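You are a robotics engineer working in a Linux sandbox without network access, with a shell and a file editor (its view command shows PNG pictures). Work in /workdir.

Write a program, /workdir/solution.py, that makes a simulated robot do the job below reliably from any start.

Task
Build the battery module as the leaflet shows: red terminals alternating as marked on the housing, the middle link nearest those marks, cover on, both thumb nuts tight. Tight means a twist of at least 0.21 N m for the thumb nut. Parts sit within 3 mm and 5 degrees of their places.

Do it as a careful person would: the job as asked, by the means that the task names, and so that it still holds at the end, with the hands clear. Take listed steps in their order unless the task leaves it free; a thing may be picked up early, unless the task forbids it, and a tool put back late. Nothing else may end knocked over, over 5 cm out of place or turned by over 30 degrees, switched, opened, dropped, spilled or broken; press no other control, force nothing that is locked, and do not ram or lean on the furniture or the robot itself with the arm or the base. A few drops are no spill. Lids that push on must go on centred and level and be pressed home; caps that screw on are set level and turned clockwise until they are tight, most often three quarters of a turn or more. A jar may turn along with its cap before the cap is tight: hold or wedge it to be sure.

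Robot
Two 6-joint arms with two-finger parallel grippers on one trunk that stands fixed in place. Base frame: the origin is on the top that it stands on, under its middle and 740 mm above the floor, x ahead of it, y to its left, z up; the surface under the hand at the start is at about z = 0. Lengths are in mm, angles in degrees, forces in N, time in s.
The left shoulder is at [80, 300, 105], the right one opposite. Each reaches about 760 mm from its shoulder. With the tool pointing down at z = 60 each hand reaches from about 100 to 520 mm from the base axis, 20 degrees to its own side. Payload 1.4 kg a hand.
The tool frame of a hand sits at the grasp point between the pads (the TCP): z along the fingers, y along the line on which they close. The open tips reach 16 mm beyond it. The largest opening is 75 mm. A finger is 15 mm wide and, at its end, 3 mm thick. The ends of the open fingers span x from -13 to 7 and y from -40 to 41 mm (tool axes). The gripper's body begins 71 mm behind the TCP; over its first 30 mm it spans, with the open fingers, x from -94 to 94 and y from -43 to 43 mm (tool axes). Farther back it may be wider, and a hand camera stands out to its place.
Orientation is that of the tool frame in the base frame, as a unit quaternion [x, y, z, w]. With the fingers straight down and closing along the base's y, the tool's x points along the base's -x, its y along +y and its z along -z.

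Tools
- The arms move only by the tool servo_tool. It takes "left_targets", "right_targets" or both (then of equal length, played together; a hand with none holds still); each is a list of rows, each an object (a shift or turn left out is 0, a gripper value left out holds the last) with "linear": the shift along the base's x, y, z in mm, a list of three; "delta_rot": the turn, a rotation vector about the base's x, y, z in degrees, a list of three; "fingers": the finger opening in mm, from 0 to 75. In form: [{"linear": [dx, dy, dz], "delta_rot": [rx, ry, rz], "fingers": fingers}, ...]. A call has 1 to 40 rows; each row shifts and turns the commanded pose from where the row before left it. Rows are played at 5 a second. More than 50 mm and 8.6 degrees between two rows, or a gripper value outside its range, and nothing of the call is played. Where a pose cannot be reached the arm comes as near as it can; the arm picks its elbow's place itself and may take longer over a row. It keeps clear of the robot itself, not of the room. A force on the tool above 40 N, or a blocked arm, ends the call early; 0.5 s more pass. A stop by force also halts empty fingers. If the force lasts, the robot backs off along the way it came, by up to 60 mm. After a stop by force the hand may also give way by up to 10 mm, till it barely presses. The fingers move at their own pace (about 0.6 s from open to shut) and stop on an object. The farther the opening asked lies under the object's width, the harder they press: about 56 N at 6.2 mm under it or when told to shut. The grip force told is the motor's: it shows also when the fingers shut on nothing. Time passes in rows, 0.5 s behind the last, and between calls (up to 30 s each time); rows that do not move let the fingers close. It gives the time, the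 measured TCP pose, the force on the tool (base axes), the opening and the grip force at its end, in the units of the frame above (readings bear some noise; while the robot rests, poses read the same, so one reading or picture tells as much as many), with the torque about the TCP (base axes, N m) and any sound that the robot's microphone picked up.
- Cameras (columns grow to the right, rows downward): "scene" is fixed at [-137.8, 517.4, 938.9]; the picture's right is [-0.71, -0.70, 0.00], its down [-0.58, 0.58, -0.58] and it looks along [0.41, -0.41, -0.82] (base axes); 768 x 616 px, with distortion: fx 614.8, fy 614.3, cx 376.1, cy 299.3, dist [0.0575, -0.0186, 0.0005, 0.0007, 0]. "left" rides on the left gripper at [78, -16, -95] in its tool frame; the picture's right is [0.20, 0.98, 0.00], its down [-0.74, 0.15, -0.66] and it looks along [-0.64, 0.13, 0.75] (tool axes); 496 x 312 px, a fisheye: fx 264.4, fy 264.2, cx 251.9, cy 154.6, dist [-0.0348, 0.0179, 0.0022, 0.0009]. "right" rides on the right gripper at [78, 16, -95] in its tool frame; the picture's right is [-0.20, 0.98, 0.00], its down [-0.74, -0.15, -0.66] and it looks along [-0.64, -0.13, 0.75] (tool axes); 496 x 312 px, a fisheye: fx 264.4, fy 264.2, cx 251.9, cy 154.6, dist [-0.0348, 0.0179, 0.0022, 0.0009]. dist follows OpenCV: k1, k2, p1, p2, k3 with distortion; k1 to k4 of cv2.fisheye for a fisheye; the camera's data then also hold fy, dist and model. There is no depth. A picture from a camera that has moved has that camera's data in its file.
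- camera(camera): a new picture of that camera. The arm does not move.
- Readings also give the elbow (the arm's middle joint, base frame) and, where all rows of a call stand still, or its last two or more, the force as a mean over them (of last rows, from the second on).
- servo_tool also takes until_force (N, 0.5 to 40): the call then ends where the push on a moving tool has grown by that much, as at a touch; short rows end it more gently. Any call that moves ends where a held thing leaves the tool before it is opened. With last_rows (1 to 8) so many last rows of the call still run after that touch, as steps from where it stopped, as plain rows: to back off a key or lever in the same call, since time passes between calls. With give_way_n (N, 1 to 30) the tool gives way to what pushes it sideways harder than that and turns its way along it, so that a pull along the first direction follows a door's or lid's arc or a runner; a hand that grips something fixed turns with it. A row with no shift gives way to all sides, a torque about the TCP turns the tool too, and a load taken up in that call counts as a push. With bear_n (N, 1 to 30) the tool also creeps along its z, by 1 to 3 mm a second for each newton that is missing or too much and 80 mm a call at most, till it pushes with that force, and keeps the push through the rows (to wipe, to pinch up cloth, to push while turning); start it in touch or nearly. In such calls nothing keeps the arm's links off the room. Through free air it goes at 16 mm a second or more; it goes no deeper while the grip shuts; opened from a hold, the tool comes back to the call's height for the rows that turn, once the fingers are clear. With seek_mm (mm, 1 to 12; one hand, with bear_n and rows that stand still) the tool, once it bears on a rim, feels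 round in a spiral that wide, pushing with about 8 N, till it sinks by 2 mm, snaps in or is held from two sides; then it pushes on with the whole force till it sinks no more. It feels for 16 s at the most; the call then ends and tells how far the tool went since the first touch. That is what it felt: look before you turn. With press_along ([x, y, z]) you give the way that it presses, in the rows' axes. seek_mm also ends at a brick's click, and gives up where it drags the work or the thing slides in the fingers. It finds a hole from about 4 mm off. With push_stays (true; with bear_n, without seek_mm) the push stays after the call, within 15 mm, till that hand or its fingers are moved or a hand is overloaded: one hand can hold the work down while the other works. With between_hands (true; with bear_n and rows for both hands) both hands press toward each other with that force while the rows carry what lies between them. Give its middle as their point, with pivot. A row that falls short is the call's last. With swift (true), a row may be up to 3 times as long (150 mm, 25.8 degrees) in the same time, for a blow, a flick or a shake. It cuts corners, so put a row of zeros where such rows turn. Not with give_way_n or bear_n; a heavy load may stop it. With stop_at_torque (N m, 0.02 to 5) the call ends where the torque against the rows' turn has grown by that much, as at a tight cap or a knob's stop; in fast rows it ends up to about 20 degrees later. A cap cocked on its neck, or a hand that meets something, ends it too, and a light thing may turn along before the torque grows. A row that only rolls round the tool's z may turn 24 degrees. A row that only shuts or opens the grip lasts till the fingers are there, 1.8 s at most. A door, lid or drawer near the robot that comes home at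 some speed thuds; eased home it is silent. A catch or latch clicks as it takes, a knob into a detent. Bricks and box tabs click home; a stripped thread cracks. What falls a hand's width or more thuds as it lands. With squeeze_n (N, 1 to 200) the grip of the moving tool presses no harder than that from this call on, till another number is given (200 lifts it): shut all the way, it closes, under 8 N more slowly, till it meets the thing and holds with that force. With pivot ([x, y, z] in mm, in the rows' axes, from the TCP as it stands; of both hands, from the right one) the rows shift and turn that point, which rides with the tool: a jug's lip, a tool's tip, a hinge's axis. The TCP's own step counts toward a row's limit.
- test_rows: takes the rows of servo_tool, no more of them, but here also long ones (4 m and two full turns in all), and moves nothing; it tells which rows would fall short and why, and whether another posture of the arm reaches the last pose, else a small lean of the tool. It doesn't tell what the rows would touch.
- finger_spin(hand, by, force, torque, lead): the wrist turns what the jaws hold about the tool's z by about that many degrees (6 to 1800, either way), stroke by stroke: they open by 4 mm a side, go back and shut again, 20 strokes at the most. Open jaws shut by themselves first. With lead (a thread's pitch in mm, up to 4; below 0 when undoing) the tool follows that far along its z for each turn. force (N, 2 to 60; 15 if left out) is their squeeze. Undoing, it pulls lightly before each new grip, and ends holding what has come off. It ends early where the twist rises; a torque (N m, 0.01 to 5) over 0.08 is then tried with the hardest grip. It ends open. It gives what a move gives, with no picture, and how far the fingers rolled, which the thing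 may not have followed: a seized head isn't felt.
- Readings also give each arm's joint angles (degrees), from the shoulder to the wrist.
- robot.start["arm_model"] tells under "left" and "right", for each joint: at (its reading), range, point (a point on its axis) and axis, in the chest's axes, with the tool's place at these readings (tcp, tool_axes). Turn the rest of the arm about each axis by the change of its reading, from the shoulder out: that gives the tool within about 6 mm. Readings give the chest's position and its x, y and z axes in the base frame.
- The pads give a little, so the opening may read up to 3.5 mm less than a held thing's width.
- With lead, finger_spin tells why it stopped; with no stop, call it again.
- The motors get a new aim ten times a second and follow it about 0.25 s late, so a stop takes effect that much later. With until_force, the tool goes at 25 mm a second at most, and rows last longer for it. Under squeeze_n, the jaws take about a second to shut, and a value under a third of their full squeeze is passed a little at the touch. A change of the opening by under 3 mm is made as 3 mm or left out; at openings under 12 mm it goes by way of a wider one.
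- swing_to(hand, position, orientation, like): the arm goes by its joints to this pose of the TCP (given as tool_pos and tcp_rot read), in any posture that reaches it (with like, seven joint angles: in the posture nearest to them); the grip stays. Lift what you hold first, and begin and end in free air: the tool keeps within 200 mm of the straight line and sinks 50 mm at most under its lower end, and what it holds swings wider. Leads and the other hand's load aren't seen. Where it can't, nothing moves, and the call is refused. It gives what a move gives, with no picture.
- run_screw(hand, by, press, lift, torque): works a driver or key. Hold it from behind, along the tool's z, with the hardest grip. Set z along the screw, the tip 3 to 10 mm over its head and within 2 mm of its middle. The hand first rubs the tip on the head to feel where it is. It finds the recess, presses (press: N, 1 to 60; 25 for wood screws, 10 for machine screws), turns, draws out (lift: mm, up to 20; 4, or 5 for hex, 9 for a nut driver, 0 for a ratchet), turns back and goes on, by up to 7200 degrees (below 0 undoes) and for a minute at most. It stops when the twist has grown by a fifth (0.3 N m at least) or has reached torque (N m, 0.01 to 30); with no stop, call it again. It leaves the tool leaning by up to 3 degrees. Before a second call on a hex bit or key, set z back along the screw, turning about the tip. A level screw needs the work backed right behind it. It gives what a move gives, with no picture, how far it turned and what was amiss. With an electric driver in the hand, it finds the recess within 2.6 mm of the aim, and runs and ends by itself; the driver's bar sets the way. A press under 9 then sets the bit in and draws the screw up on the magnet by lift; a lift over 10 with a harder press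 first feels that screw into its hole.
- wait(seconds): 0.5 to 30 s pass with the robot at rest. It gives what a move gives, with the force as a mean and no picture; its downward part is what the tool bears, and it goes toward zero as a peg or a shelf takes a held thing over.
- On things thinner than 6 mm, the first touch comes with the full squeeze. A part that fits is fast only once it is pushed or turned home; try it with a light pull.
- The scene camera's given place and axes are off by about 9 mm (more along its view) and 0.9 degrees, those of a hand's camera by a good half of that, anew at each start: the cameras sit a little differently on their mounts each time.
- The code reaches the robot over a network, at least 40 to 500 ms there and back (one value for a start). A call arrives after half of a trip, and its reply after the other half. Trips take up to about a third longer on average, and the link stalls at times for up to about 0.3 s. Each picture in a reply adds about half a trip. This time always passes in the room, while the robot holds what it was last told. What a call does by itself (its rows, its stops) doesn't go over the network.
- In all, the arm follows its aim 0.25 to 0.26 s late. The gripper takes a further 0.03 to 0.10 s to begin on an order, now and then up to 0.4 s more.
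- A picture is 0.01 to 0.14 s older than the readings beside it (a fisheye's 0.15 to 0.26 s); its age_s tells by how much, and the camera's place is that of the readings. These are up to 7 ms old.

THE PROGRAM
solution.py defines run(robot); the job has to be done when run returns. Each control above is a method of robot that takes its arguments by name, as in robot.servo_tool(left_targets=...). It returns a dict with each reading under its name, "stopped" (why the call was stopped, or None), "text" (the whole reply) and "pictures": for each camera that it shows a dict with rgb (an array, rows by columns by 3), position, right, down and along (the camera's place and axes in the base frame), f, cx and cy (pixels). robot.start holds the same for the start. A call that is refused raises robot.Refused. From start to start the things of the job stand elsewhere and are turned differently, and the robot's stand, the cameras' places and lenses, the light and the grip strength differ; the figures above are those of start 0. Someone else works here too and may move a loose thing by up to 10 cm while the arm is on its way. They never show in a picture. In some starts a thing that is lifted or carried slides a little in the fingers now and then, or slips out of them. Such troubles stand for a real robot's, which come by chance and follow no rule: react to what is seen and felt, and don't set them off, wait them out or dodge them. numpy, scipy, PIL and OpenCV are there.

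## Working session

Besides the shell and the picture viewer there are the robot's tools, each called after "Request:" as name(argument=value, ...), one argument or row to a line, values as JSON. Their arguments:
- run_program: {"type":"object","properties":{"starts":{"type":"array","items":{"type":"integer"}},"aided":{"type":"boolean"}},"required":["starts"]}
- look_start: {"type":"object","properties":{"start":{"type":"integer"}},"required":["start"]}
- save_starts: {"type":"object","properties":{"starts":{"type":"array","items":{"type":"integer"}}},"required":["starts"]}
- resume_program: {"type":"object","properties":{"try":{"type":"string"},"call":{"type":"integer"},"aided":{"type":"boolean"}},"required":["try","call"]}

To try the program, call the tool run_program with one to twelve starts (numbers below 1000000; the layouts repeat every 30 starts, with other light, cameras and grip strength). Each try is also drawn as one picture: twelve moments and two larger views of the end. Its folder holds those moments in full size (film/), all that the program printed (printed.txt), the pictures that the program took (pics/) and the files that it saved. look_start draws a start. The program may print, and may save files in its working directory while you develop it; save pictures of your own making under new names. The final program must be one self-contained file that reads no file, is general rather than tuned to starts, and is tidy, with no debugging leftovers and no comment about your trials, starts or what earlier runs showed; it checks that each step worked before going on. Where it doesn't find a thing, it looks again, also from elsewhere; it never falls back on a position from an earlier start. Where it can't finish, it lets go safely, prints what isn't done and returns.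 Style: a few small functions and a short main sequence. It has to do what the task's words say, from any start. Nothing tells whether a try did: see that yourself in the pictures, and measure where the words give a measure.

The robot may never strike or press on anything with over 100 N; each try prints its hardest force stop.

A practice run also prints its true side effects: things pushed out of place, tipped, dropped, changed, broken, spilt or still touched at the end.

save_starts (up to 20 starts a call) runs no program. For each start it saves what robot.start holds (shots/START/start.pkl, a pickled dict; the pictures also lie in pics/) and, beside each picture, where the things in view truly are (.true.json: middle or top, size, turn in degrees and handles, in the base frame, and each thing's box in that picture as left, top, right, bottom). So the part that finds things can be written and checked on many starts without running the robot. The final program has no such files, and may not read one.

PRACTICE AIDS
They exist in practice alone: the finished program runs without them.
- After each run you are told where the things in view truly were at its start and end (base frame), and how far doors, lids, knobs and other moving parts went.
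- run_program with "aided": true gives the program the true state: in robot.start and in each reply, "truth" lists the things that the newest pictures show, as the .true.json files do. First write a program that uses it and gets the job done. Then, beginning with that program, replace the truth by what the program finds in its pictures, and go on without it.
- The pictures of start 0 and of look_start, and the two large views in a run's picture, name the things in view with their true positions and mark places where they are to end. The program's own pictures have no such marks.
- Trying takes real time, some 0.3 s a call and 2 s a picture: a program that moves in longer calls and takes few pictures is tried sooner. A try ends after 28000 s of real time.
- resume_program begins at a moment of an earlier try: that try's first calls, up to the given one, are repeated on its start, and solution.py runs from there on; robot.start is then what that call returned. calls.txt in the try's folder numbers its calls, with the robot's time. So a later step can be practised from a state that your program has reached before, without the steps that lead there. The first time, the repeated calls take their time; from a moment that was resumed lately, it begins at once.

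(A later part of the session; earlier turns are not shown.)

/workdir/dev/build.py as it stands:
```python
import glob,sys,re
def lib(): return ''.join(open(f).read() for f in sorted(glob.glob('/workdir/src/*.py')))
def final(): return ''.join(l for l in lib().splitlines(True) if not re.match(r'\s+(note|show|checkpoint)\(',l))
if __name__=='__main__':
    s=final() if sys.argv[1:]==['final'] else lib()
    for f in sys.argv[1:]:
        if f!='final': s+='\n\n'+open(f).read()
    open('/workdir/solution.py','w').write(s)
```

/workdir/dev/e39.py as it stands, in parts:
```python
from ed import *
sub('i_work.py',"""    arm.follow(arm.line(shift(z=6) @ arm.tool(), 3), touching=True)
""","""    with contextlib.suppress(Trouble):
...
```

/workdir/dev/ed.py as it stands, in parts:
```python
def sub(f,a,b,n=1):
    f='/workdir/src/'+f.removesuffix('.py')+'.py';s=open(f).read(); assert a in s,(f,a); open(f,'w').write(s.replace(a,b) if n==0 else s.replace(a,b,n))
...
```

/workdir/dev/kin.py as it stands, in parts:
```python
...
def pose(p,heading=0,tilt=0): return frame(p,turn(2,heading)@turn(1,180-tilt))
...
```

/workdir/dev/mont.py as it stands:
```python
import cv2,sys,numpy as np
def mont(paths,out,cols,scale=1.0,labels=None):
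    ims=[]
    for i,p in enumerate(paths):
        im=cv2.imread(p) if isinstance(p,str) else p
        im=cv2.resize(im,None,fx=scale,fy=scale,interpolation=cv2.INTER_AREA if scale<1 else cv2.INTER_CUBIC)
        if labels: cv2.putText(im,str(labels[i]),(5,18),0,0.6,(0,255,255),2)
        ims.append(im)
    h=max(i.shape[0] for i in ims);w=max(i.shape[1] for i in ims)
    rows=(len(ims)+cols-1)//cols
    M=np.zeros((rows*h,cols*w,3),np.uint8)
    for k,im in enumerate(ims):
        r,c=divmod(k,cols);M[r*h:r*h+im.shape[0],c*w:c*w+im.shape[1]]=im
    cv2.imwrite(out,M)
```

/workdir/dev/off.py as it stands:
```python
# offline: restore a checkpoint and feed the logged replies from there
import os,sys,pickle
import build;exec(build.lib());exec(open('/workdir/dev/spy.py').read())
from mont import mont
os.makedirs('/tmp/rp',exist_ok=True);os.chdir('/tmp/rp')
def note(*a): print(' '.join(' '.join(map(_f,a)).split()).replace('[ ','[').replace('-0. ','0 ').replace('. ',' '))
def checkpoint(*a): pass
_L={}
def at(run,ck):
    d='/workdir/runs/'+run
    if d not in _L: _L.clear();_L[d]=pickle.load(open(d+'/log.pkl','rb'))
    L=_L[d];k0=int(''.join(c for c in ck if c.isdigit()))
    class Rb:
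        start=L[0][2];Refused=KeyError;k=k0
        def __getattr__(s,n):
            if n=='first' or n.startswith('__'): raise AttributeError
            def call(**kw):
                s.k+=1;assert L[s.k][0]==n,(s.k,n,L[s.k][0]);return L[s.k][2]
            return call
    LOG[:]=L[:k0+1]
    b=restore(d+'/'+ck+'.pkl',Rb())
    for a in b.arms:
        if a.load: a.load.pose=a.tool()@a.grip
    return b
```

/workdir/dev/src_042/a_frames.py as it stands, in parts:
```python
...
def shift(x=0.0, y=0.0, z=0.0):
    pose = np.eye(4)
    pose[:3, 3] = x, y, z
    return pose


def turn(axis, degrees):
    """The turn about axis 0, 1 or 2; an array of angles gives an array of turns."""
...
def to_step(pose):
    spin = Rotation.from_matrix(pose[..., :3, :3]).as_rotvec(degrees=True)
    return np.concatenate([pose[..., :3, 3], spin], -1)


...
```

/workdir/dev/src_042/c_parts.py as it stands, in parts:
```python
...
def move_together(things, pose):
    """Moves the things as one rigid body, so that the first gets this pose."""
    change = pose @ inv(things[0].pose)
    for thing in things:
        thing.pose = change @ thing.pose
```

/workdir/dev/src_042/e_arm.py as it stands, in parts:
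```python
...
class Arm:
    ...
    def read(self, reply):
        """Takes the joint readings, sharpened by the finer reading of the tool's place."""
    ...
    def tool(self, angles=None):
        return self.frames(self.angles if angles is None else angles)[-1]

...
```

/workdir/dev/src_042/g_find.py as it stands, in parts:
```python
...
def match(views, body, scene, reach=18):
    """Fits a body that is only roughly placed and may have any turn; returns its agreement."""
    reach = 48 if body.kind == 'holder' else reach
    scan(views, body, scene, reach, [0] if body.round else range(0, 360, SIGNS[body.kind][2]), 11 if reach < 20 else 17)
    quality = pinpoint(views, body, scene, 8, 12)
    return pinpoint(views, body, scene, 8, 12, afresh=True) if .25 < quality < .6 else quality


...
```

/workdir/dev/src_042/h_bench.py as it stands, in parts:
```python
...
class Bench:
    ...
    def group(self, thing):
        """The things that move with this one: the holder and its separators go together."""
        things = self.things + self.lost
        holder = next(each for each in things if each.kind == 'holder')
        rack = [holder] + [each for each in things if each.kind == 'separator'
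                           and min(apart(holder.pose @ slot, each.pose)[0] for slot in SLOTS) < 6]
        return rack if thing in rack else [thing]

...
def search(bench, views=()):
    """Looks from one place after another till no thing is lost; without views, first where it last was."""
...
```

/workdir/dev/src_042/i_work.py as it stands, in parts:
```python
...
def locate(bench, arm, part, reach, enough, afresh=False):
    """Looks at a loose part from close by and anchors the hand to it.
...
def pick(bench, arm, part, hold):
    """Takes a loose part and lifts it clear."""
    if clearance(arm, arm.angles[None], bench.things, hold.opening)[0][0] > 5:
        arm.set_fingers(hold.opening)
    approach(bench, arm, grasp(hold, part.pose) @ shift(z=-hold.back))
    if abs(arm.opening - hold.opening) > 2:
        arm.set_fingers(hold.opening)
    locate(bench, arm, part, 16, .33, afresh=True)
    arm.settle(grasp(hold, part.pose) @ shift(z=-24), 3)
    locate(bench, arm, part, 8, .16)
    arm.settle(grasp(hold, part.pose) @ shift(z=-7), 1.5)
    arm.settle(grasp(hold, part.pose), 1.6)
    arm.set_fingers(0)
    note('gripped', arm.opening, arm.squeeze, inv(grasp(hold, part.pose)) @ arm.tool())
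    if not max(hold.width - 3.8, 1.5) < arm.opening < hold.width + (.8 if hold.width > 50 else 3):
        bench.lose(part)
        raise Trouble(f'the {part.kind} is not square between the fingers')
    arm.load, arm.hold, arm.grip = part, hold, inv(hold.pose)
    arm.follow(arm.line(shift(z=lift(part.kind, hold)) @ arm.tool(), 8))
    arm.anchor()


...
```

```bash
cd /workdir/dev; export OMP_NUM_THREADS=1 OPENBLAS_NUM_THREADS=1; cat > t81.py <<'E'
import off,numpy as np,glob,re,sys,pickle
from off import *
off.show=lambda *a:None
N=[];off.note=lambda *a:N.append(a)
for d in sorted(sum((glob.glob('/workdir/runs/%s'%p) for p in sys.argv[1:]),[])):
    run=d.split('/')[-1];lines=open(d+'/notes.txt').read().splitlines();first=False
    for l in lines:
        m=re.search(r'MOVE (\w+) (\w+) \((.*?)\).*?\[(.*?)\]',l)
        if m: kind,side,key,pos=m[1],m[2],m[3],np.array(m[4].split(),float)[:3];first=kind=='separator'
        m=re.match(r'\[(\d+) .*locate \w+ (\S+)',l)
        if m and first:
            first=False;out=[]
            for reach in 16,6,4:
                b=at(run,'loc%d'%(int(m[1])-1));arm=b.arms[side=='right']
                part=min((t for t in b.things if t.kind==kind),key=lambda t:norm(t.pose[:3,3]-pos))
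                N.clear();res=''
                try: locate(b,arm,part,reach,.33,True)
                except Trouble as e: res='!!'
                n=[x for x in N if x[0]=='locate'][0]
                rel=to_step(inv(part.pose)@arm.tool())[:3]
                if reach==16: rel0=rel
                out.append('%s %.2f%s d%s%s'%(np.round(to_step(n[3])[:2]).astype(int),n[2],'m'*(len(n)>6),np.round(rel-rel0,1) if reach<16 else '',res))
            print(run[-3:],m[1],key[6:],' | '.join(out),flush=True)
E
(timeout 560 python3 t81.py '043*' '041_start12*' '041_start13*' > /tmp/a.txt &  timeout 560 python3 t81.py '041_start14*' '041_start92' > /tmp/b.txt; wait); cat /tmp/a.txt /tmp/b.txt
```

```text
122 37 18 [3 3] 0.88 d | [3 3] 0.88 d[ 0.  0. -0.] | [3 3] 0.88 d[0. 0. 0.]
122 59 18 [ 2 -1] 0.87 d | [ 2 -1] 0.87 d[0. 0. 0.] | [ 2 -1] 0.86 d[ 0.   0.1 -0. ]
122 82 18 [0 0] 0.81 d | [ 0 -1] 0.82 d[0.  0.1 0. ] | [ 0 -1] 0.81 d[0.1 0.4 0.2]
126 37 18 [-1  3] 0.88 d | [-2  2] 0.88 d[-0.  0.  0.] | [-2  2] 0.87 d[ 0.   0.1 -0. ]
126 66 18 [-1  0] 0.81 d | [-1 -1] 0.81 d[-0.  0.  0.] | [-1 -1] 0.80 d[-0.  0. -0.]
126 94 22 [-1 -1] 0.75 d | [-1 -2] 0.74 d[-0.1  0.3  0.1] | [-1 -1] 0.74 d[-0.   0.2  0.1]
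128 39 38 [ 6 -2] 0.87 d | [ 6 -1] 0.87 d[-0. -0. -0.] | [ 6 -2] 0.87 d[-0. -0.  0.]
128 70 38 [1 0] 0.75 d | [1 1] 0.75 d[ 0.  -0.1 -0. ] | [1 1] 0.75 d[ 0.  -0.1 -0. ]
128 101 42 [ 2 -1] 0.64 d | [2 0] 0.59 d[ 0.1 -0.2  0. ] | [2 4] 0.59 d[ 0.9 -3.9  0.9]
131 37 22 [-3 -2] 0.81 d | [-2 -2] 0.82 d[-0. -0. -0.] | [-2 -1] 0.82 d[-0. -0. -0.]
131 63 22 [0 0] 0.82 d | [1 0] 0.82 d[-0. -0.  0.] | [1 0] 0.82 d[-0.  0.  0.]
131 91 26 [2 3] 0.68 d | [2 4] 0.67 d[-0.  -0.1  0.1] | [2 4] 0.68 d[-0.  -0.1  0.1]
137 34 30 [ 0 -3] 0.87 d | [ 0 -3] 0.86 d[-0. -0.  0.] | [ 0 -3] 0.87 d[ 0. -0. -0.]
137 67 38 [0 1] 0.83 d | [0 2] 0.82 d[-0.  -0.1  0. ] | [0 0] 0.84 d[ 0.   0.3 -0. ]
137 98 46 [ 1 -2] 0.83 d | [ 1 -1] 0.82 d[ 0.1 -0.3  0. ] | [1 0] 0.82 d[ 0.1 -0.5  0. ]
150 35 30 [ 1 -5] 0.80 d | [ 1 -5] 0.80 d[ 0. -0.  0.] | [ 1 -5] 0.80 d[ 0. -0. -0.]
150 63 42 [-2  0] 0.76 d | [-2  1] 0.75 d[ 0.  -0.2  0. ] | [-2  1] 0.75 d[ 0.  -0.2 -0. ]
150 97 50 [1 0] 0.72 d | [1 1] 0.71 d[ 0.  -0.3  0. ] | [1 1] 0.72 d[ 0.1 -0.6  0. ]
166 51 30 [ 2 -2] 0.74 d | [ 2 -1] 0.74 d[-0. -0. -0.] | [ 2 -1] 0.74 d[-0.  -0.1  0. ]
166 80 38 [-2  1] 0.79 d | [-1  1] 0.78 d[-0.1 -0.1  0. ] | [-1  2] 0.76 d[-0.2 -0.3  0.1]
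166 112 46 [ 2 25] 0.71 d!! | [ 1 22] 0.68 d[ 0.1  2.9 -0. ]!! | [-1  1] 0.68 d[ 2.9 24.5 -6.5]
166 119 46 [ -2 -24] 0.75 d!! | [ -2 -21] 0.73 d[-0.2 -2.8  0. ]!! | [ -2 -16] 0.66 d[-0.4 -4.6 -4.8]
166 127 46 [ 6 25] 0.67 d!! | [ 5 20] 0.74 d[ 0.9  4.7 -0. ]!! | [2 1] 0.69 d[ 3.4 25.2 -7.4]
166 134 46 [ -5 -24] 0.69 d!! | [-4 -4] 0.65 d[ -0.9 -19.3   2.2] | [-4 -4] 0.63 d[ -0.9 -19.6   2.3]
166 142 46 [ 2 23] 0.71 d!! | [ 2 20] 0.69 d[0.4 1.9 1.6] | [0 1] 0.67 d[ 2.6 21.5 -5.4]
166 149 46 [ -2 -24] 0.74 d!! | [ -2 -20] 0.69 d[-0.2 -2.4 -5.7] | [ -1 -13] 0.68 d[-0.8 -8.3 -3. ]
166 157 54 [ 4 26] 0.59 d!! | [ 3 22] 0.58 d[ 0.6  4.5 -0. ]!! | [ 3 15] 0.48m d[ 1.4  8.9 -0.5]
166 164 46 [ -4 -26] 0.71 d!! | [-3 -8] 0.66 d[  0.  -17.3   2.6] | [-3 -8] 0.67m d[  0.  -17.    2.5]
166 172 58 [ 6 32] 0.52m d!! | [ 5 15] 0.52m d[ 2.9 15.3 -0.7] | [ 4 11] 0.50m d[ 3.4 18.7 -0.8]
166 179 46 [ -6 -14] 0.67 d | [ -5 -14] 0.58m d[ 0.1  0.6 -0. ] | [ -5 -14] 0.58m d[ 0.1  0.6 -0. ]
140 35 30 [2 2] 0.83 d | [2 1] 0.83 d[0. 0. 0.] | [2 1] 0.82 d[ 0.   0.1 -0. ]
140 59 30 [-1  0] 0.81 d | [-1  0] 0.82 d[0.1 0.1 0. ] | [-1 -1] 0.81 d[0.1 0.1 0. ]
140 83 34 [1 0] 0.85 d | [ 1 -1] 0.86 d[0.1 0.4 0.1] | [ 1 -2] 0.86 d[0.1 0.7 0.2]
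141 43 42 [-1  1] 0.87 d | [-1  0] 0.87 d[-0.  0. -0.] | [-1  0] 0.87 d[-0.   0.1 -0. ]
141 67 42 [1 2] 0.82 d | [1 1] 0.82 d[ 0.   0.1 -0. ] | [1 0] 0.82 d[ 0.   0.2 -0.1]
141 96 54 [1 0] 0.81 d | [ 1 -1] 0.81 d[-0.   0.1 -0. ] | [ 1 -1] 0.81 d[-0.   0.1 -0.1]
142 35 18 [ 0 -3] 0.88 d | [ 0 -3] 0.88 d[-0. -0. -0.] | [ 1 -3] 0.88 d[-0. -0. -0.]
142 55 22 [1 0] 0.82 d | [1 1] 0.83 d[ 0. -0.  0.] | [1 1] 0.82 d[-0.  -0.1 -0. ]
142 80 26 [0 3] 0.71 d | [1 4] 0.71 d[-0.  -0.1  0. ] | [1 3] 0.71 d[-0. -0. -0.]
144 48 22 [-6 -4] 0.86 d | [-5 -3] 0.86 d[-0. -0. -0.] | [-5 -3] 0.86 d[-0.  -0.1  0. ]
144 71 22 [0 1] 0.75 d | [0 1] 0.76 d[-0.  -0.1  0. ] | [0 2] 0.77 d[-0.  -0.2  0. ]
144 93 22 [ 1 -1] 0.69 d | [1 0] 0.69 d[-0.1 -0.4  0.1] | [1 1] 0.67 d[-0.1 -0.7  0.2]
148 37 30 [-2 -3] 0.86 d | [-2 -2] 0.86 d[-0. -0.  0.] | [-2 -2] 0.86 d[ 0.  -0.1 -0. ]
148 60 38 [1 1] 0.80 d | [1 1] 0.80 d[-0. -0. -0.] | [1 1] 0.80 d[-0.  -0.1 -0. ]
148 88 50 [ 0 -1] 0.70 d | [0 0] 0.71 d[-0.1 -0.6  0.1] | [ 0 -1] 0.71 d[-0.1 -0.  -0. ]
149 36 22 [0 1] 0.85 d | [0 2] 0.84 d[ 0. -0. -0.] | [0 2] 0.85 d[ 0. -0. -0.]
149 61 22 [-2 -1] 0.87 d | [-2 -1] 0.87 d[ 0.  0. -0.] | [-2 -1] 0.87 d[-0. -0. -0.]
149 86 22 [ 0 -2] 0.73 d | [ 0 -2] 0.72 d[-0.   0.1  0. ] | [ 0 -3] 0.71 d[-0.   0.2  0.1]
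t92 37 18 [3 4] 0.90 d | [3 3] 0.89 d[0. 0. 0.] | [3 3] 0.90 d[ 0.  0. -0.]
t92 57 18 [1 0] 0.90 d | [1 0] 0.90 d[-0.  0.  0.] | [ 1 -1] 0.90 d[ 0.   0.1 -0. ]
t92 79 18 [ 0 -1] 0.77 d | [ 0 -1] 0.77 d[0.  0.2 0.1] | [ 0 -1] 0.78 d[0.1 0.3 0.1]
```

```bash
cd /workdir/dev; export OMP_NUM_THREADS=1 OPENBLAS_NUM_THREADS=1; cat > t82.py <<'E'
import off,numpy as np,glob,re,sys,pickle
from off import *
off.show=lambda *a:None
N=[];off.note=lambda *a:N.append(a)
R=np.random.default_rng(int(sys.argv[1]))
for d in sorted(sum((glob.glob('/workdir/runs/%s'%p) for p in sys.argv[2:]),[])):
    run=d.split('/')[-1];lines=open(d+'/notes.txt').read().splitlines();first=False
    for l in lines:
        m=re.search(r'MOVE (\w+) (\w+) \((.*?)\).*?\[(.*?)\]',l)
        if m: kind,side,key,pos=m[1],m[2],m[3],np.array(m[4].split(),float)[:3];first=kind=='separator'
        m=re.match(r'\[(\d+) .*locate \w+ (\S+)',l)
        if m and first:
            first=False;out=[];a=R.uniform(0,6.3);r=R.uniform(6,35);mv=(r*np.cos(a),r*np.sin(a));tw=R.normal(0,4)
            for reach,go in (16,0),(16,1),(4,1):
                b=at(run,'loc%d'%(int(m[1])-1));arm=b.arms[side=='right']
                part=min((t for t in b.things if t.kind==kind),key=lambda t:norm(t.pose[:3,3]-pos))
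                g=b.group(part)
                if go: move_together(g,g[0].pose@shift(*mv)@turn(2,tw))
                N.clear();res=''
                try: locate(b,arm,part,reach,.33,True)
                except Trouble as e: res='M' if isinstance(e,Moved) else 'L'
                n=[x for x in N if x[0]=='locate'][0]
                rel=to_step(inv(part.pose)@arm.tool())[:3]
                if not go: rel0=rel
                else: out.append('%.2f%s %s%s'%(n[2],'m'*(len(n)>6),np.round(rel-rel0).astype(int),res))
            print(run[-3:],m[1],key[6:],np.round(mv).astype(int),round(tw),' | '.join(out),flush=True)
E
(timeout 560 python3 t82.py 1 '043_start150' '041_start12*' '041_start13*' > /tmp/a.txt &  timeout 560 python3 t82.py 2 '041_start14*' '041_start92' > /tmp/b.txt; wait); cat /tmp/a.txt /tmp/b.txt
```

```text
122 37 18 [-33  -3] 1 0.50m [42  0  0] | 0.50m [42  0  0]
122 59 18 [14 -5] 2 0.89 [0 0 0] | 0.82 [0 0 0]
122 82 18 [  9 -16] 1 0.82 [0 0 0] | 0.76m [0 0 0]
126 37 18 [27  5] 2 0.83m [0 0 2]M | 0.83m [0 0 2]M
126 66 18 [-14  25] -2 0.84 [ 0 -1  1]M | 0.76m [0 0 1]M
126 94 22 [-9  3] -1 0.76 [0 0 0] | 0.77 [0 0 0]
128 39 38 [ 4 13] 0 0.87 [0 0 0] | 0.88 [0 0 0]
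128 70 38 [-4 20] 4 0.75 [1 0 3]M | 0.74 [ 0 -1  0]
128 101 42 [26 -6] -1 0.70 [ 2 -8  3]M | 0.57m [ 1 -5  3]M
131 37 22 [-2 10] 1 0.82 [0 0 0] | 0.81 [0 0 0]
131 63 22 [18 16] -2 0.82 [0 1 4]M | 0.77m [0 0 4]M
131 91 26 [-25 -22] 3 0.63m [ 0 -2  4]M | 0.63m [ 0 -2  4]M
137 34 30 [-19  -4] 1 0.86 [0 0 0] | 0.82m [-85  65   1]M
137 67 38 [-19 -24] -3 0.60m [-38  93   1]M | 0.60m [-38  93   1]M
137 98 46 [-2 30] 0 0.83 [0 0 1]M | 0.41m [  6 -35   5]
150 35 30 [-28  -2] -2 0.75m [0 0 2]M | 0.75m [0 0 2]M
150 63 42 [ 11 -23] 1 0.75 [0 0 3]M | 0.71m [0 0 3]M
150 97 50 [10 27] -2 0.51m [  4 -32   4] | 0.31m [ -7 -29   3]L
140 35 30 [-1 15] -2 0.82 [0 0 0] | 0.85 [0 0 0]
140 59 30 [20 13] 5 0.83 [-1  0  4]M | 0.76m [0 0 4]M
140 83 34 [3 7] 1 0.86 [0 0 0] | 0.86 [ 0 -1  0]
141 43 42 [-12 -19] -1 0.86 [0 0 2]M | 0.80 [0 0 0]
141 67 42 [-23  10] 2 0.77m [0 0 2]M | 0.77m [0 0 2]M
141 96 54 [-23 -26] -2 0.81 [0 0 3]M | 0.75m [  -2 -114    3]M
142 35 18 [-9  7] 3 0.86 [0 0 0] | 0.83 [0 0 0]
142 55 22 [-32  -2] 2 0.78m [-85  59   4]M | 0.78m [-85  59   4]M
142 80 26 [-14  30] 8 0.53m [-1 -7  2]M | 0.18m [  6 -22   2]L
144 48 22 [-3 -9] -6 0.81 [0 0 0] | 0.82 [0 0 0]
144 71 22 [ 9 30] 4 0.79 [1 0 4]M | 0.70m [0 0 4]M
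144 93 22 [ 15 -20] 1 0.70 [0 0 6]M | 0.64m [0 0 6]M
148 37 30 [-23  -3] -5 0.86 [-1  0  0]M | 0.81m [-8 65  0]M
148 60 38 [-30  12] 7 0.75m [0 0 0]M | 0.75m [0 0 0]M
148 88 50 [ 10 -18] -2 0.50m [ 2 44  2]M | 0.50m [ 2 44  2]M
149 36 22 [-11  18] 5 0.86 [-1  0  1]M | 0.80m [  3 -50   1]M
149 61 22 [6 4] 4 0.87 [0 0 0] | 0.87 [0 0 0]
149 86 22 [-31   8] 5 0.68m [0 0 1]M | 0.68m [0 0 1]M
t92 37 18 [-26  22] 9 0.84m [  6 -38   2]M | 0.84m [  6 -38   2]M
t92 57 18 [  2 -18] -3 0.89 [0 0 0] | 0.90 [0 1 0]
t92 79 18 [ 5 10] -1 0.77 [0 0 0] | 0.80 [ 0 -1  0]
```

```bash
cd /workdir/dev; python3 - <<'E'
from ed import *
sub('i_work.py',"""    locate(bench, arm, part, 16, .33, afresh=True)
""","""    # Seen edge on, a separator hardly shows how far away it is, so its known place counts for more.
    locate(bench, arm, part, 4 if part.kind == 'separator' else 16, .33, afresh=True)
""")
E
python3 build.py final; diff final_042.py ../solution.py; cp ../solution.py final_044.py; rm -rf src_044; cp -r ../src src_044; python3 -m pyflakes ../solution.py 2>/dev/null; python3 -c "import ast;ast.parse(open('/workdir/solution.py').read())"; ls ../runs | grep -E "start(196|180|182|186|188|189|191|167|168|169|170|171)$"
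```

```text
1483c1483,1484
<     locate(bench, arm, part, 16, .33, afresh=True)
---
>     # Seen edge on, a separator hardly shows how far away it is, so its known place counts for more.
>     locate(bench, arm, part, 4 if part.kind == 'separator' else 16, .33, afresh=True)
```

Request:
run_program(
  starts=[196,180,182,186,188,189,191,167,168,169,170,171],
)

```text
start 196: the program ran to its end; ended at 1839 s after 704 calls; force stops 0; side effects: none; picture: runs/044_start196/film.png
truly, at the start (base frame, mm): small cell middle [490.0, 86.0, 54.0], turned -63.0 degrees; small cell middle [456.0, 346.0, 54.0], turned 128.0 degrees; small cell middle [348.0, 326.0, 54.0], turned -138.0 degrees; small cell middle [227.0, 390.0, 54.0], turned 116.0 degrees; cell separator middle [418.0, -116.0, 55.0], turned -61.0 degrees; cell link middle [153.0, 6.0, 9.0], turned 83.0 degrees; cell separator middle [439.0, -153.0, 55.0], turned -61.0 degrees; cell link middle [269.0, -76.0, 9.0], turned 53.0 degrees; cell separator middle [459.0, -190.0, 55.0], turned -61.0 degrees; cell link middle [181.0, -197.0, 9.0], turned 76.0 degrees; module cover middle [155.0, 125.0, 13.0], turned 164.0 degrees; thumb nut middle [202.0, 308.0, 8.0], turned -14.0 degrees; thumb nut middle [244.0, 17.0, 8.0], turned -176.0 degrees; slotted holder middle [439.0, -153.0, 17.0], turned -61.0 degrees; module housing middle [373.0, 100.0, 77.0], turned -90.0 degrees; leaflet middle [642.0, 100.0, 133.0], turned -90.0 degrees
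truly, at the end (base frame, mm): small cell middle [373.0, 157.0, 70.0], turned -90.0 degrees; small cell middle [372.0, 43.0, 70.0], turned 89.0 degrees; small cell middle [373.0, 119.0, 70.0], turned 90.0 degrees; small cell middle [373.0, 81.0, 70.0], turned -91.0 degrees; cell separator middle [373.0, 61.0, 63.0], turned -90.0 degrees; cell link middle [356.0, 100.0, 123.0], turned 90.0 degrees; cell separator middle [373.0, 100.0, 63.0], turned -90.0 degrees; cell link middle [388.0, 138.0, 123.0], turned 90.0 degrees; cell separator middle [372.0, 137.0, 63.0], turned -90.0 degrees; cell link middle [388.0, 62.0, 123.0], turned 89.0 degrees; module cover middle [373.0, 101.0, 145.0], turned -90.0 degrees; thumb nut middle [373.0, 203.0, 145.0], turned 47.0 degrees; thumb nut middle [373.0, -3.0, 145.0], turned 173.0 degrees; slotted holder middle [439.0, -153.0, 17.0], turned -61.0 degrees; module housing middle [373.0, 100.0, 77.0], turned -90.0 degrees
Nut tightened with 0.43 N m
Nut tightened with 0.44 N m
The module is built.

start 180: the program ran to its end; ended at 1743 s after 689 calls; force stops 0; side effects: none; picture: runs/044_start180/film.png
truly, at the start (base frame, mm): small cell middle [134.0, 155.0, 54.0], turned 142.0 degrees; small cell middle [282.0, 525.0, 54.0], turned 6.0 degrees; small cell middle [491.0, 20.0, 54.0], turned -24.0 degrees; small cell middle [347.0, 517.0, 54.0], turned 37.0 degrees; cell separator middle [473.0, -123.0, 55.0], turned -100.0 degrees; cell link middle [175.0, -104.0, 9.0], turned -78.0 degrees; cell separator middle [466.0, -165.0, 55.0], turned -100.0 degrees; cell link middle [218.0, -160.0, 9.0], turned 179.0 degrees; cell separator middle [458.0, -206.0, 55.0], turned -100.0 degrees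; cell link middle [266.0, -312.0, 9.0], turned 105.0 degrees; module cover middle [237.0, 210.0, 13.0], turned -79.0 degrees; thumb nut middle [405.0, 307.0, 8.0], turned 102.0 degrees; thumb nut middle [109.0, -101.0, 8.0], turned 172.0 degrees; slotted holder middle [466.0, -165.0, 17.0], turned -100.0 degrees; module housing middle [373.0, 100.0, 77.0], turned -90.0 degrees; leaflet middle [640.0, 11.0, 133.0], turned -90.0 degrees
truly, at the end (base frame, mm): small cell middle [373.0, 43.0, 70.0], turned 90.0 degrees; small cell middle [373.0, 157.0, 70.0], turned -90.0 degrees; small cell middle [372.0, 119.0, 70.0], turned 90.0 degrees; small cell middle [373.0, 81.0, 70.0], turned -90.0 degrees; cell separator middle [373.0, 137.0, 63.0], turned -90.0 degrees; cell link middle [356.0, 99.0, 123.0], turned -90.0 degrees; cell separator middle [372.0, 100.0, 63.0], turned -90.0 degrees; cell link middle [389.0, 138.0, 123.0], turned -91.0 degrees; cell separator middle [373.0, 62.0, 63.0], turned -90.0 degrees; cell link middle [389.0, 61.0, 123.0], turned -90.0 degrees; module cover middle [372.0, 100.0, 145.0], turned -90.0 degrees; thumb nut middle [373.0, 203.0, 145.0], turned 103.0 degrees; thumb nut middle [373.0, -3.0, 145.0], turned -157.0 degrees; module housing middle [373.0, 100.0, 77.0], turned -90.0 degrees; slotted holder middle [466.0, -165.0, 17.0], turned -100.0 degrees
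Mishap: the cell stands otherwise than it seemed
Nut tightened with 0.45 N m
Nut tightened with 0.43 N m
The module is built.

start 182: the program ran to its end; ended at 1852 s after 660 calls; force stops 0; side effects: none; picture: runs/044_start182/film.png
truly, at the start (base frame, mm): small cell middle [364.0, 250.0, 54.0], turned -27.0 degrees; small cell middle [154.0, 180.0, 54.0], turned -57.0 degrees; small cell middle [272.0, 76.0, 54.0], turned 123.0 degrees; small cell middle [468.0, -17.0, 54.0], turned 83.0 degrees; cell separator middle [444.0, -316.0, 55.0], turned -75.0 degrees; cell link middle [155.0, -299.0, 9.0], turned -75.0 degrees; cell separator middle [455.0, -357.0, 55.0], turned -75.0 degrees; cell link middle [358.0, -339.0, 9.0], turned -44.0 degrees; cell separator middle [466.0, -397.0, 55.0], turned -75.0 degrees; cell link middle [345.0, -411.0, 9.0], turned 33.0 degrees; module cover middle [156.0, -77.0, 13.0], turned 127.0 degrees; thumb nut middle [436.0, 169.0, 8.0], turned 150.0 degrees; thumb nut middle [265.0, -260.0, 8.0], turned 177.0 degrees; slotted holder middle [455.0, -357.0, 17.0], turned -75.0 degrees; module housing middle [373.0, -100.0, 77.0], turned -90.0 degrees; leaflet middle [638.0, -73.0, 133.0], turned -90.0 degrees
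truly, at the end (base frame, mm): small cell middle [373.0, -43.0, 70.0], turned -90.0 degrees; small cell middle [372.0, -118.0, 70.0], turned -90.0 degrees; small cell middle [373.0, -157.0, 70.0], turned 90.0 degrees; small cell middle [373.0, -81.0, 70.0], turned 90.0 degrees; cell separator middle [373.0, -137.0, 63.0], turned -90.0 degrees; cell link middle [389.0, -63.0, 123.0], turned -90.0 degrees; cell separator middle [373.0, -99.0, 63.0], turned -90.0 degrees; cell link middle [356.0, -99.0, 123.0], turned 89.0 degrees; cell separator middle [372.0, -62.0, 63.0], turned -90.0 degrees; cell link middle [388.0, -137.0, 123.0], turned 91.0 degrees; module cover middle [372.0, -101.0, 145.0], turned 90.0 degrees; thumb nut middle [373.0, 3.0, 145.0], turned 133.0 degrees; thumb nut middle [373.0, -203.0, 145.0], turned -125.0 degrees; slotted holder middle [455.0, -357.0, 17.0], turned -75.0 degrees; module housing middle [373.0, -100.0, 77.0], turned -90.0 degrees
Nut tightened with 0.45 N m
Nut tightened with 0.41 N m
The module is built.

start 186: the program ran to its end; ended at 2483 s after 946 calls; force stops 0; side effects: none; picture: runs/044_start186/film.png
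truly, at the start (base frame, mm): small cell middle [447.0, 463.0, 54.0], turned 179.0 degrees; small cell middle [562.0, 387.0, 54.0], turned -17.0 degrees; small cell middle [651.0, 383.0, 54.0], turned -17.0 degrees; small cell middle [538.0, 546.0, 54.0], turned 10.0 degrees; cell separator middle [323.0, -51.0, 55.0], turned -154.0 degrees; cell link middle [125.0, 65.0, 9.0], turned -23.0 degrees; cell separator middle [285.0, -69.0, 55.0], turned -154.0 degrees; cell link middle [194.0, 88.0, 9.0], turned -61.0 degrees; cell separator middle [247.0, -88.0, 55.0], turned -154.0 degrees; cell link middle [64.0, 128.0, 9.0], turned -171.0 degrees; module cover middle [299.0, 348.0, 13.0], turned -114.0 degrees; thumb nut middle [701.0, 447.0, 8.0], turned 2.0 degrees; thumb nut middle [206.0, 193.0, 8.0], turned 169.0 degrees; slotted holder middle [285.0, -69.0, 17.0], turned -154.0 degrees; leaflet middle [589.0, -12.0, 133.0], turned -135.0 degrees; module housing middle [405.0, 161.0, 77.0], turned -135.0 degrees
truly, at the end (base frame, mm): small cell middle [365.0, 121.0, 70.0], turned 45.0 degrees; small cell middle [391.0, 148.0, 70.0], turned -135.0 degrees; small cell middle [445.0, 202.0, 70.0], turned -135.0 degrees; small cell middle [418.0, 175.0, 70.0], turned 45.0 degrees; cell separator middle [433.0, 188.0, 63.0], turned -135.0 degrees; cell link middle [442.0, 177.0, 123.0], turned 45.0 degrees; cell separator middle [378.0, 135.0, 63.0], turned -135.0 degrees; cell link middle [389.0, 123.0, 123.0], turned -135.0 degrees; cell separator middle [405.0, 161.0, 63.0], turned -135.0 degrees; cell link middle [392.0, 173.0, 123.0], turned 45.0 degrees; module cover middle [404.0, 161.0, 145.0], turned -135.0 degrees; thumb nut middle [332.0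, 88.0, 145.0], turned -111.0 degrees; thumb nut middle [478.0, 234.0, 145.0], turned 158.0 degrees; module housing middle [405.0, 161.0, 77.0], turned -135.0 degrees; slotted holder middle [285.0, -69.0, 17.0], turned -154.0 degrees
Nut tightened with 0.46 N m
Nut tightened with 0.63 N m
The module is built.

start 188: the program ran to its end; ended at 2017 s after 798 calls; force stops 0; side effects: none; picture: runs/044_start188/film.png
truly, at the start (base frame, mm): small cell middle [14.0, 133.0, 54.0], turned -18.0 degrees; small cell middle [518.0, 453.0, 54.0], turned -77.0 degrees; small cell middle [167.0, 313.0, 54.0], turned -33.0 degrees; small cell middle [334.0, 437.0, 54.0], turned 29.0 degrees; cell separator middle [466.0, -74.0, 55.0], turned -122.0 degrees; cell link middle [270.0, -99.0, 9.0], turned -46.0 degrees; cell separator middle [444.0, -109.0, 55.0], turned -122.0 degrees; cell link middle [339.0, -90.0, 9.0], turned 78.0 degrees; cell separator middle [422.0, -145.0, 55.0], turned -122.0 degrees; cell link middle [176.0, -161.0, 9.0], turned 14.0 degrees; module cover middle [251.0, 158.0, 13.0], turned -89.0 degrees; thumb nut middle [491.0, 373.0, 8.0], turned 3.0 degrees; thumb nut middle [244.0, -21.0, 8.0], turned -97.0 degrees; module housing middle [373.0, 150.0, 77.0], turned -90.0 degrees; slotted holder middle [444.0, -109.0, 17.0], turned -122.0 degrees; leaflet middle [634.0, 122.0, 133.0], turned -89.0 degrees
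truly, at the end (base frame, mm): small cell middle [372.0, 131.0, 70.0], turned -90.0 degrees; small cell middle [373.0, 208.0, 70.0], turned -90.0 degrees; small cell middle [372.0, 94.0, 70.0], turned 90.0 degrees; small cell middle [372.0, 169.0, 70.0], turned 90.0 degrees; cell separator middle [373.0, 188.0, 63.0], turned -90.0 degrees; cell link middle [388.0, 113.0, 123.0], turned 89.0 degrees; cell separator middle [373.0, 151.0, 63.0], turned -90.0 degrees; cell link middle [356.0, 151.0, 123.0], turned 90.0 degrees; cell separator middle [373.0, 112.0, 63.0], turned -90.0 degrees; cell link middle [389.0, 188.0, 123.0], turned 90.0 degrees; module cover middle [372.0, 151.0, 145.0], turned -90.0 degrees; thumb nut middle [373.0, 47.0, 145.0], turned -25.0 degrees; thumb nut middle [373.0, 253.0, 145.0], turned -31.0 degrees; module housing middle [373.0, 150.0, 77.0], turned -90.0 degrees; slotted holder middle [444.0, -109.0, 17.0], turned -122.0 degrees
Mishap: the cell stands otherwise than it seemed
Mishap: the cell stands otherwise than it seemed
Nut tightened with 0.46 N m
Nut tightened with 0.43 N m
The module is built.

start 189: the program ran to its end; ended at 2855 s after 1017 calls; force stops 0; side effects: none; picture: runs/044_start189/film.png
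truly, at the start (base frame, mm): small cell middle [472.0, 411.0, 54.0], turned 142.0 degrees; small cell middle [589.0, 513.0, 54.0], turned -179.0 degrees; small cell middle [371.0, 628.0, 54.0], turned 70.0 degrees; small cell middle [186.0, 218.0, 54.0], turned -21.0 degrees; cell separator middle [474.0, -48.0, 55.0], turned -85.0 degrees; cell link middle [205.0, 77.0, 9.0], turned -122.0 degrees; cell separator middle [478.0, -90.0, 55.0], turned -85.0 degrees; cell link middle [228.0, -20.0, 9.0], turned 34.0 degrees; cell separator middle [481.0, -132.0, 55.0], turned -85.0 degrees; cell link middle [145.0, -226.0, 9.0], turned -50.0 degrees; module cover middle [157.0, 552.0, 13.0], turned 53.0 degrees; thumb nut middle [491.0, 80.0, 8.0], turned -16.0 degrees; thumb nut middle [138.0, 89.0, 8.0], turned -47.0 degrees; module housing middle [373.0, 200.0, 77.0], turned -90.0 degrees; slotted holder middle [478.0, -90.0, 17.0], turned -85.0 degrees; leaflet middle [637.0, 215.0, 133.0], turned -90.0 degrees
truly, at the end (base frame, mm): small cell middle [373.0, 220.0, 70.0], turned 90.0 degrees; small cell middle [373.0, 181.0, 70.0], turned -90.0 degrees; small cell middle [372.0, 143.0, 70.0], turned 90.0 degrees; small cell middle [372.0, 258.0, 70.0], turned -90.0 degrees; cell separator middle [373.0, 238.0, 63.0], turned -90.0 degrees; cell link middle [389.0, 239.0, 123.0], turned -89.0 degrees; cell separator middle [373.0, 200.0, 63.0], turned -90.0 degrees; cell link middle [356.0, 201.0, 123.0], turned 90.0 degrees; cell separator middle [372.0, 163.0, 63.0], turned -90.0 degrees; cell link middle [389.0, 163.0, 123.0], turned 89.0 degrees; module cover middle [373.0, 201.0, 145.0], turned -90.0 degrees; thumb nut middle [373.0, 303.0, 145.0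], turned 80.0 degrees; thumb nut middle [373.0, 97.0, 145.0], turned -11.0 degrees; module housing middle [373.0, 200.0, 77.0], turned -90.0 degrees; leaflet middle [637.0, 215.0, 133.0], turned -90.0 degrees; slotted holder middle [479.0, -91.0, 17.0], turned -85.0 degrees
Nut tightened with 0.41 N m
Mishap: stopped in row 9 (left hand): the held thing left the tool; the commanded pose is now the measured one
Mishap: the nut stands otherwise than it seemed
Mishap: stopped in row 9 (right hand): the held thing left the tool; the commanded pose is now the measured one
Mishap: the nut stands otherwise than it seemed
Mishap: stopped in row 5 (left hand): the held thing left the tool; the commanded pose is now the measured one
Nut tightened with 0.49 N m
The module is built.

start 191: the program ran to its end; ended at 1886 s after 725 calls; force stops 0; side effects: none; picture: runs/044_start191/film.png
truly, at the start (base frame, mm): small cell middle [253.0, 32.0, 54.0], turned 148.0 degrees; small cell middle [534.0, 371.0, 54.0], turned -88.0 degrees; small cell middle [170.0, 40.0, 54.0], turned 82.0 degrees; small cell middle [468.0, 257.0, 54.0], turned 77.0 degrees; cell separator middle [490.0, -242.0, 55.0], turned -89.0 degrees; cell link middle [156.0, -139.0, 9.0], turned -150.0 degrees; cell separator middle [491.0, -284.0, 55.0], turned -89.0 degrees; cell link middle [366.0, -212.0, 9.0], turned -144.0 degrees; cell separator middle [492.0, -326.0, 55.0], turned -89.0 degrees; cell link middle [167.0, -254.0, 9.0], turned 125.0 degrees; module cover middle [209.0, 213.0, 13.0], turned 77.0 degrees; thumb nut middle [480.0, 5.0, 8.0], turned -100.0 degrees; thumb nut middle [222.0, -69.0, 8.0], turned 77.0 degrees; slotted holder middle [491.0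, -284.0, 17.0], turned -89.0 degrees; module housing middle [373.0, 0.0, 77.0], turned -90.0 degrees; leaflet middle [646.0, -78.0, 133.0], turned -89.0 degrees
truly, at the end (base frame, mm): small cell middle [373.0, 57.0, 70.0], turned -90.0 degrees; small cell middle [373.0, -19.0, 70.0], turned -90.0 degrees; small cell middle [373.0, -57.0, 70.0], turned 90.0 degrees; small cell middle [372.0, 19.0, 70.0], turned 90.0 degrees; cell separator middle [372.0, 37.0, 63.0], turned -90.0 degrees; cell link middle [389.0, 37.0, 123.0], turned -91.0 degrees; cell separator middle [373.0, -39.0, 63.0], turned -90.0 degrees; cell link middle [356.0, 0.0, 123.0], turned -89.0 degrees; cell separator middle [373.0, -1.0, 63.0], turned -90.0 degrees; cell link middle [389.0, -37.0, 123.0], turned 89.0 degrees; module cover middle [372.0, 1.0, 145.0], turned 90.0 degrees; thumb nut middle [373.0, 103.0, 145.0], turned -36.0 degrees; thumb nut middle [373.0, -103.0, 145.0], turned 67.0 degrees; slotted holder middle [491.0, -284.0, 17.0], turned -89.0 degrees; module housing middle [373.0, 0.0, 77.0], turned -90.0 degrees
Mishap: the link stands otherwise than it seemed
Nut tightened with 0.49 N m
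Nut tightened with 0.42 N m
The module is built.

start 167: the program ran to its end; ended at 2031 s after 732 calls; force stops 0; side effects: none; picture: runs/044_start167/film.png
truly, at the start (base frame, mm): small cell middle [547.0, 397.0, 54.0], turned -47.0 degrees; small cell middle [150.0, 446.0, 54.0], turned 128.0 degrees; small cell middle [417.0, 358.0, 54.0], turned -129.0 degrees; small cell middle [475.0, 226.0, 54.0], turned -172.0 degrees; cell separator middle [446.0, -120.0, 55.0], turned -99.0 degrees; cell link middle [175.0, -128.0, 9.0], turned 153.0 degrees; cell separator middle [439.0, -161.0, 55.0], turned -99.0 degrees; cell link middle [292.0, -202.0, 9.0], turned -4.0 degrees; cell separator middle [432.0, -203.0, 55.0], turned -99.0 degrees; cell link middle [145.0, -199.0, 9.0], turned -14.0 degrees; module cover middle [233.0, 119.0, 13.0], turned 84.0 degrees; thumb nut middle [145.0, 192.0, 8.0], turned 117.0 degrees; thumb nut middle [300.0, -116.0, 8.0], turned 128.0 degrees; slotted holder middle [439.0, -161.0, 17.0], turned -99.0 degrees; module housing middle [373.0, 100.0, 77.0], turned -90.0 degrees; leaflet middle [623.0, 129.0, 133.0], turned -89.0 degrees
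truly, at the end (base frame, mm): small cell middle [372.0, 81.0, 70.0], turned -90.0 degrees; small cell middle [373.0, 43.0, 70.0], turned 89.0 degrees; small cell middle [373.0, 157.0, 70.0], turned -90.0 degrees; small cell middle [373.0, 119.0, 70.0], turned 90.0 degrees; cell separator middle [373.0, 138.0, 63.0], turned -90.0 degrees; cell link middle [356.0, 100.0, 123.0], turned 89.0 degrees; cell separator middle [372.0, 100.0, 63.0], turned -90.0 degrees; cell link middle [389.0, 62.0, 123.0], turned 90.0 degrees; cell separator middle [372.0, 61.0, 63.0], turned -90.0 degrees; cell link middle [389.0, 138.0, 123.0], turned -90.0 degrees; module cover middle [372.0, 101.0, 145.0], turned 90.0 degrees; thumb nut middle [373.0, -3.0, 145.0], turned 38.0 degrees; thumb nut middle [373.0, 203.0, 145.0], turned -172.0 degrees; slotted holder middle [439.0, -161.0, 17.0], turned -99.0 degrees; module housing middle [373.0, 100.0, 77.0], turned -90.0 degrees
Mishap: the link is not square between the fingers
Nut tightened with 0.45 N m
Nut tightened with 0.50 N m
The module is built.

start 168: the program ran to its end; ended at 1998 s after 711 calls; force stops 0; side effects: none; picture: runs/044_start168/film.png
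truly, at the start (base frame, mm): small cell middle [496.0, 50.0, 54.0], turned -22.0 degrees; small cell middle [433.0, 400.0, 54.0], turned -79.0 degrees; small cell middle [255.0, 3.0, 54.0], turned 39.0 degrees; small cell middle [272.0, 370.0, 54.0], turned 42.0 degrees; cell separator middle [457.0, -207.0, 55.0], turned -100.0 degrees; cell link middle [132.0, -51.0, 9.0], turned 165.0 degrees; cell separator middle [450.0, -248.0, 55.0], turned -100.0 degrees; cell link middle [242.0, -293.0, 9.0], turned 45.0 degrees; cell separator middle [442.0, -290.0, 55.0], turned -100.0 degrees; cell link middle [191.0, -361.0, 9.0], turned 12.0 degrees; module cover middle [109.0, 158.0, 13.0], turned 15.0 degrees; thumb nut middle [393.0, 272.0, 8.0], turned -107.0 degrees; thumb nut middle [360.0, -193.0, 8.0], turned 91.0 degrees; slotted holder middle [450.0, -248.0, 17.0], turned -100.0 degrees; module housing middle [373.0, 0.0, 77.0], turned -90.0 degrees; leaflet middle [640.0, 12.0, 133.0], turned -92.0 degrees
truly, at the end (base frame, mm): small cell middle [373.0, -19.0, 70.0], turned -90.0 degrees; small cell middle [373.0, 58.0, 70.0], turned -90.0 degrees; small cell middle [373.0, -57.0, 70.0], turned 90.0 degrees; small cell middle [372.0, 20.0, 70.0], turned 90.0 degrees; cell separator middle [373.0, 38.0, 63.0], turned -90.0 degrees; cell link middle [389.0, 38.0, 123.0], turned -90.0 degrees; cell separator middle [373.0, 1.0, 63.0], turned -90.0 degrees; cell link middle [357.0, 0.0, 123.0], turned 91.0 degrees; cell separator middle [373.0, -38.0, 63.0], turned -90.0 degrees; cell link middle [388.0, -37.0, 123.0], turned 90.0 degrees; module cover middle [373.0, 0.0, 145.0], turned -90.0 degrees; thumb nut middle [373.0, 103.0, 145.0], turned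 -121.0 degrees; thumb nut middle [373.0, -103.0, 145.0], turned 113.0 degrees; slotted holder middle [450.0, -248.0, 17.0], turned -100.0 degrees; module housing middle [373.0, 0.0, 77.0], turned -90.0 degrees
Mishap: the cover stands otherwise than it seemed
Nut tightened with 0.46 N m
Nut tightened with 0.41 N m
The module is built.

start 169: the program ran to its end; ended at 434 s after 181 calls; force stops 0; side effects: none; picture: runs/044_start169/film.png
truly, at the start (base frame, mm): small cell middle [84.0, 95.0, 54.0], turned -7.0 degrees; small cell middle [312.0, 334.0, 54.0], turned -44.0 degrees; small cell middle [316.0, 145.0, 54.0], turned 77.0 degrees; small cell middle [414.0, 293.0, 54.0], turned 86.0 degrees; cell separator middle [417.0, -358.0, 55.0], turned -101.0 degrees; cell link middle [246.0, -294.0, 9.0], turned -43.0 degrees; cell separator middle [408.0, -399.0, 55.0], turned -101.0 degrees; cell link middle [322.0, -398.0, 9.0], turned 91.0 degrees; cell separator middle [400.0, -440.0, 55.0], turned -101.0 degrees; cell link middle [162.0, -441.0, 9.0], turned 34.0 degrees; module cover middle [179.0, -41.0, 13.0], turned 165.0 degrees; thumb nut middle [243.0, 243.0, 8.0], turned 10.0 degrees; thumb nut middle [247.0, -141.0, 8.0], turned 4.0 degrees; slotted holder middle [408.0, -399.0, 17.0], turned -101.0 degrees; module housing middle [373.0, -100.0, 77.0], turned -90.0 degrees; leaflet middle [636.0, -15.0, 133.0], turned -86.0 degrees
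truly, at the end (base frame, mm): small cell middle [84.0, 95.0, 54.0], turned -7.0 degrees; small cell middle [312.0, 334.0, 54.0], turned -44.0 degrees; small cell middle [316.0, 145.0, 54.0], turned 77.0 degrees; small cell middle [414.0, 293.0, 54.0], turned 86.0 degrees; cell separator middle [373.0, -100.0, 63.0], turned -90.0 degrees; cell link middle [246.0, -294.0, 9.0], turned -43.0 degrees; cell separator middle [373.0, -138.0, 63.0], turned -90.0 degrees; cell link middle [322.0, -398.0, 9.0], turned 91.0 degrees; cell separator middle [120.0, -111.0, 2.0], turned -98.0 degrees; cell link middle [162.0, -441.0, 9.0], turned 34.0 degrees; module cover middle [179.0, -41.0, 13.0], turned 165.0 degrees; thumb nut middle [243.0, 243.0, 8.0], turned 10.0 degrees; thumb nut middle [247.0, -141.0, 8.0], turned 4.0 degrees; slotted holder middle [408.0, -399.0, 17.0], turned -101.0 degrees; module housing middle [373.0, -100.0, 77.0], turned -90.0 degrees
Mishap: stopped in row 20 (right hand): the held thing left the tool; the commanded pose is now the measured one
Not done: not in sight: separator; 1 x separator not fitted; 4 x cell not fitted; 3 x link not fitted; 1 x cover not fitted; 2 x nut not fitted

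start 170: the program ran to its end; ended at 2009 s after 762 calls; force stops 0; side effects: none; picture: runs/044_start170/film.png
truly, at the start (base frame, mm): small cell middle [13.0, 114.0, 54.0], turned 127.0 degrees; small cell middle [302.0, 73.0, 54.0], turned -164.0 degrees; small cell middle [150.0, -10.0, 54.0], turned 100.0 degrees; small cell middle [105.0, -81.0, 54.0], turned 82.0 degrees; cell separator middle [534.0, -170.0, 55.0], turned -56.0 degrees; cell link middle [358.0, -363.0, 9.0], turned -30.0 degrees; cell separator middle [557.0, -205.0, 55.0], turned -56.0 degrees; cell link middle [455.0, -340.0, 9.0], turned -15.0 degrees; cell separator middle [581.0, -240.0, 55.0], turned -56.0 degrees; cell link middle [333.0, -512.0, 9.0], turned 47.0 degrees; module cover middle [228.0, -192.0, 13.0], turned -57.0 degrees; thumb nut middle [218.0, 123.0, 8.0], turned 145.0 degrees; thumb nut middle [382.0, -304.0, 8.0], turned 135.0 degrees; slotted holder middle [557.0, -205.0, 17.0], turned -56.0 degrees; module housing middle [334.0, -90.0, 77.0], turned -45.0 degrees; leaflet middle [556.0, 67.0, 133.0], turned -44.0 degrees
truly, at the end (base frame, mm): small cell middle [294.0, -49.0, 70.0], turned -45.0 degrees; small cell middle [374.0, -130.0, 70.0], turned 135.0 degrees; small cell middle [321.0, -76.0, 70.0], turned 135.0 degrees; small cell middle [348.0, -103.0, 70.0], turned -45.0 degrees; cell separator middle [308.0, -63.0, 63.0], turned -45.0 degrees; cell link middle [372.0, -105.0, 123.0], turned -46.0 degrees; cell separator middle [334.0, -90.0, 63.0], turned -45.0 degrees; cell link middle [323.0, -101.0, 123.0], turned -45.0 degrees; cell separator middle [361.0, -116.0, 63.0], turned -45.0 degrees; cell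 link middle [319.0, -51.0, 123.0], turned 135.0 degrees; module cover middle [333.0, -89.0, 145.0], turned -45.0 degrees; thumb nut middle [261.0, -17.0, 145.0], turned 133.0 degrees; thumb nut middle [407.0, -163.0, 145.0], turned 169.0 degrees; module housing middle [334.0, -90.0, 77.0], turned -45.0 degrees; slotted holder middle [557.0, -205.0, 17.0], turned -56.0 degrees
Mishap: stopped in row 6 (right hand): the held thing left the tool; the commanded pose is now the measured one
Nut tightened with 0.43 N m
Nut tightened with 0.42 N m
The module is built.

start 171: the program ran to its end; ended at 2088 s after 822 calls; force stops 0; side effects: none; picture: runs/044_start171/film.png
truly, at the start (base frame, mm): small cell middle [209.0, 454.0, 54.0], turned 28.0 degrees; small cell middle [372.0, 349.0, 54.0], turned -96.0 degrees; small cell middle [463.0, 270.0, 54.0], turned 151.0 degrees; small cell middle [283.0, 480.0, 54.0], turned 105.0 degrees; cell separator middle [407.0, -53.0, 55.0], turned -70.0 degrees; cell link middle [259.0, -78.0, 9.0], turned 82.0 degrees; cell separator middle [422.0, -93.0, 55.0], turned -70.0 degrees; cell link middle [232.0, -152.0, 9.0], turned -120.0 degrees; cell separator middle [436.0, -132.0, 55.0], turned -70.0 degrees; cell link middle [63.0, -163.0, 9.0], turned -150.0 degrees; module cover middle [205.0, 229.0, 13.0], turned 104.0 degrees; thumb nut middle [192.0, 26.0, 8.0], turned 4.0 degrees; thumb nut middle [261.0, 57.0, 8.0], turned 22.0 degrees; module housing middle [373.0, 150.0, 77.0], turned -90.0 degrees; slotted holder middle [422.0, -93.0, 17.0], turned -70.0 degrees; leaflet middle [635.0, 143.0, 133.0], turned -89.0 degrees
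truly, at the end (base frame, mm): small cell middle [372.0, 207.0, 70.0], turned -90.0 degrees; small cell middle [372.0, 132.0, 70.0], turned -90.0 degrees; small cell middle [372.0, 170.0, 70.0], turned 90.0 degrees; small cell middle [373.0, 94.0, 70.0], turned 90.0 degrees; cell separator middle [373.0, 188.0, 63.0], turned -90.0 degrees; cell link middle [389.0, 188.0, 123.0], turned 90.0 degrees; cell separator middle [373.0, 150.0, 63.0], turned -90.0 degrees; cell link middle [357.0, 151.0, 123.0], turned -90.0 degrees; cell separator middle [372.0, 112.0, 63.0], turned -90.0 degrees; cell link middle [389.0, 112.0, 123.0], turned -89.0 degrees; module cover middle [372.0, 151.0, 145.0], turned 90.0 degrees; thumb nut middle [373.0, 253.0, 145.0], turned 72.0 degrees; thumb nut middle [373.0, 47.0, 145.0], turned 55.0 degrees; module housing middle [373.0, 150.0, 77.0], turned -90.0 degrees; slotted holder middle [422.0, -93.0, 17.0], turned -70.0 degrees
Mishap: a move fell short
Nut tightened with 0.41 N m
Nut tightened with 0.41 N m
The module is built.
```

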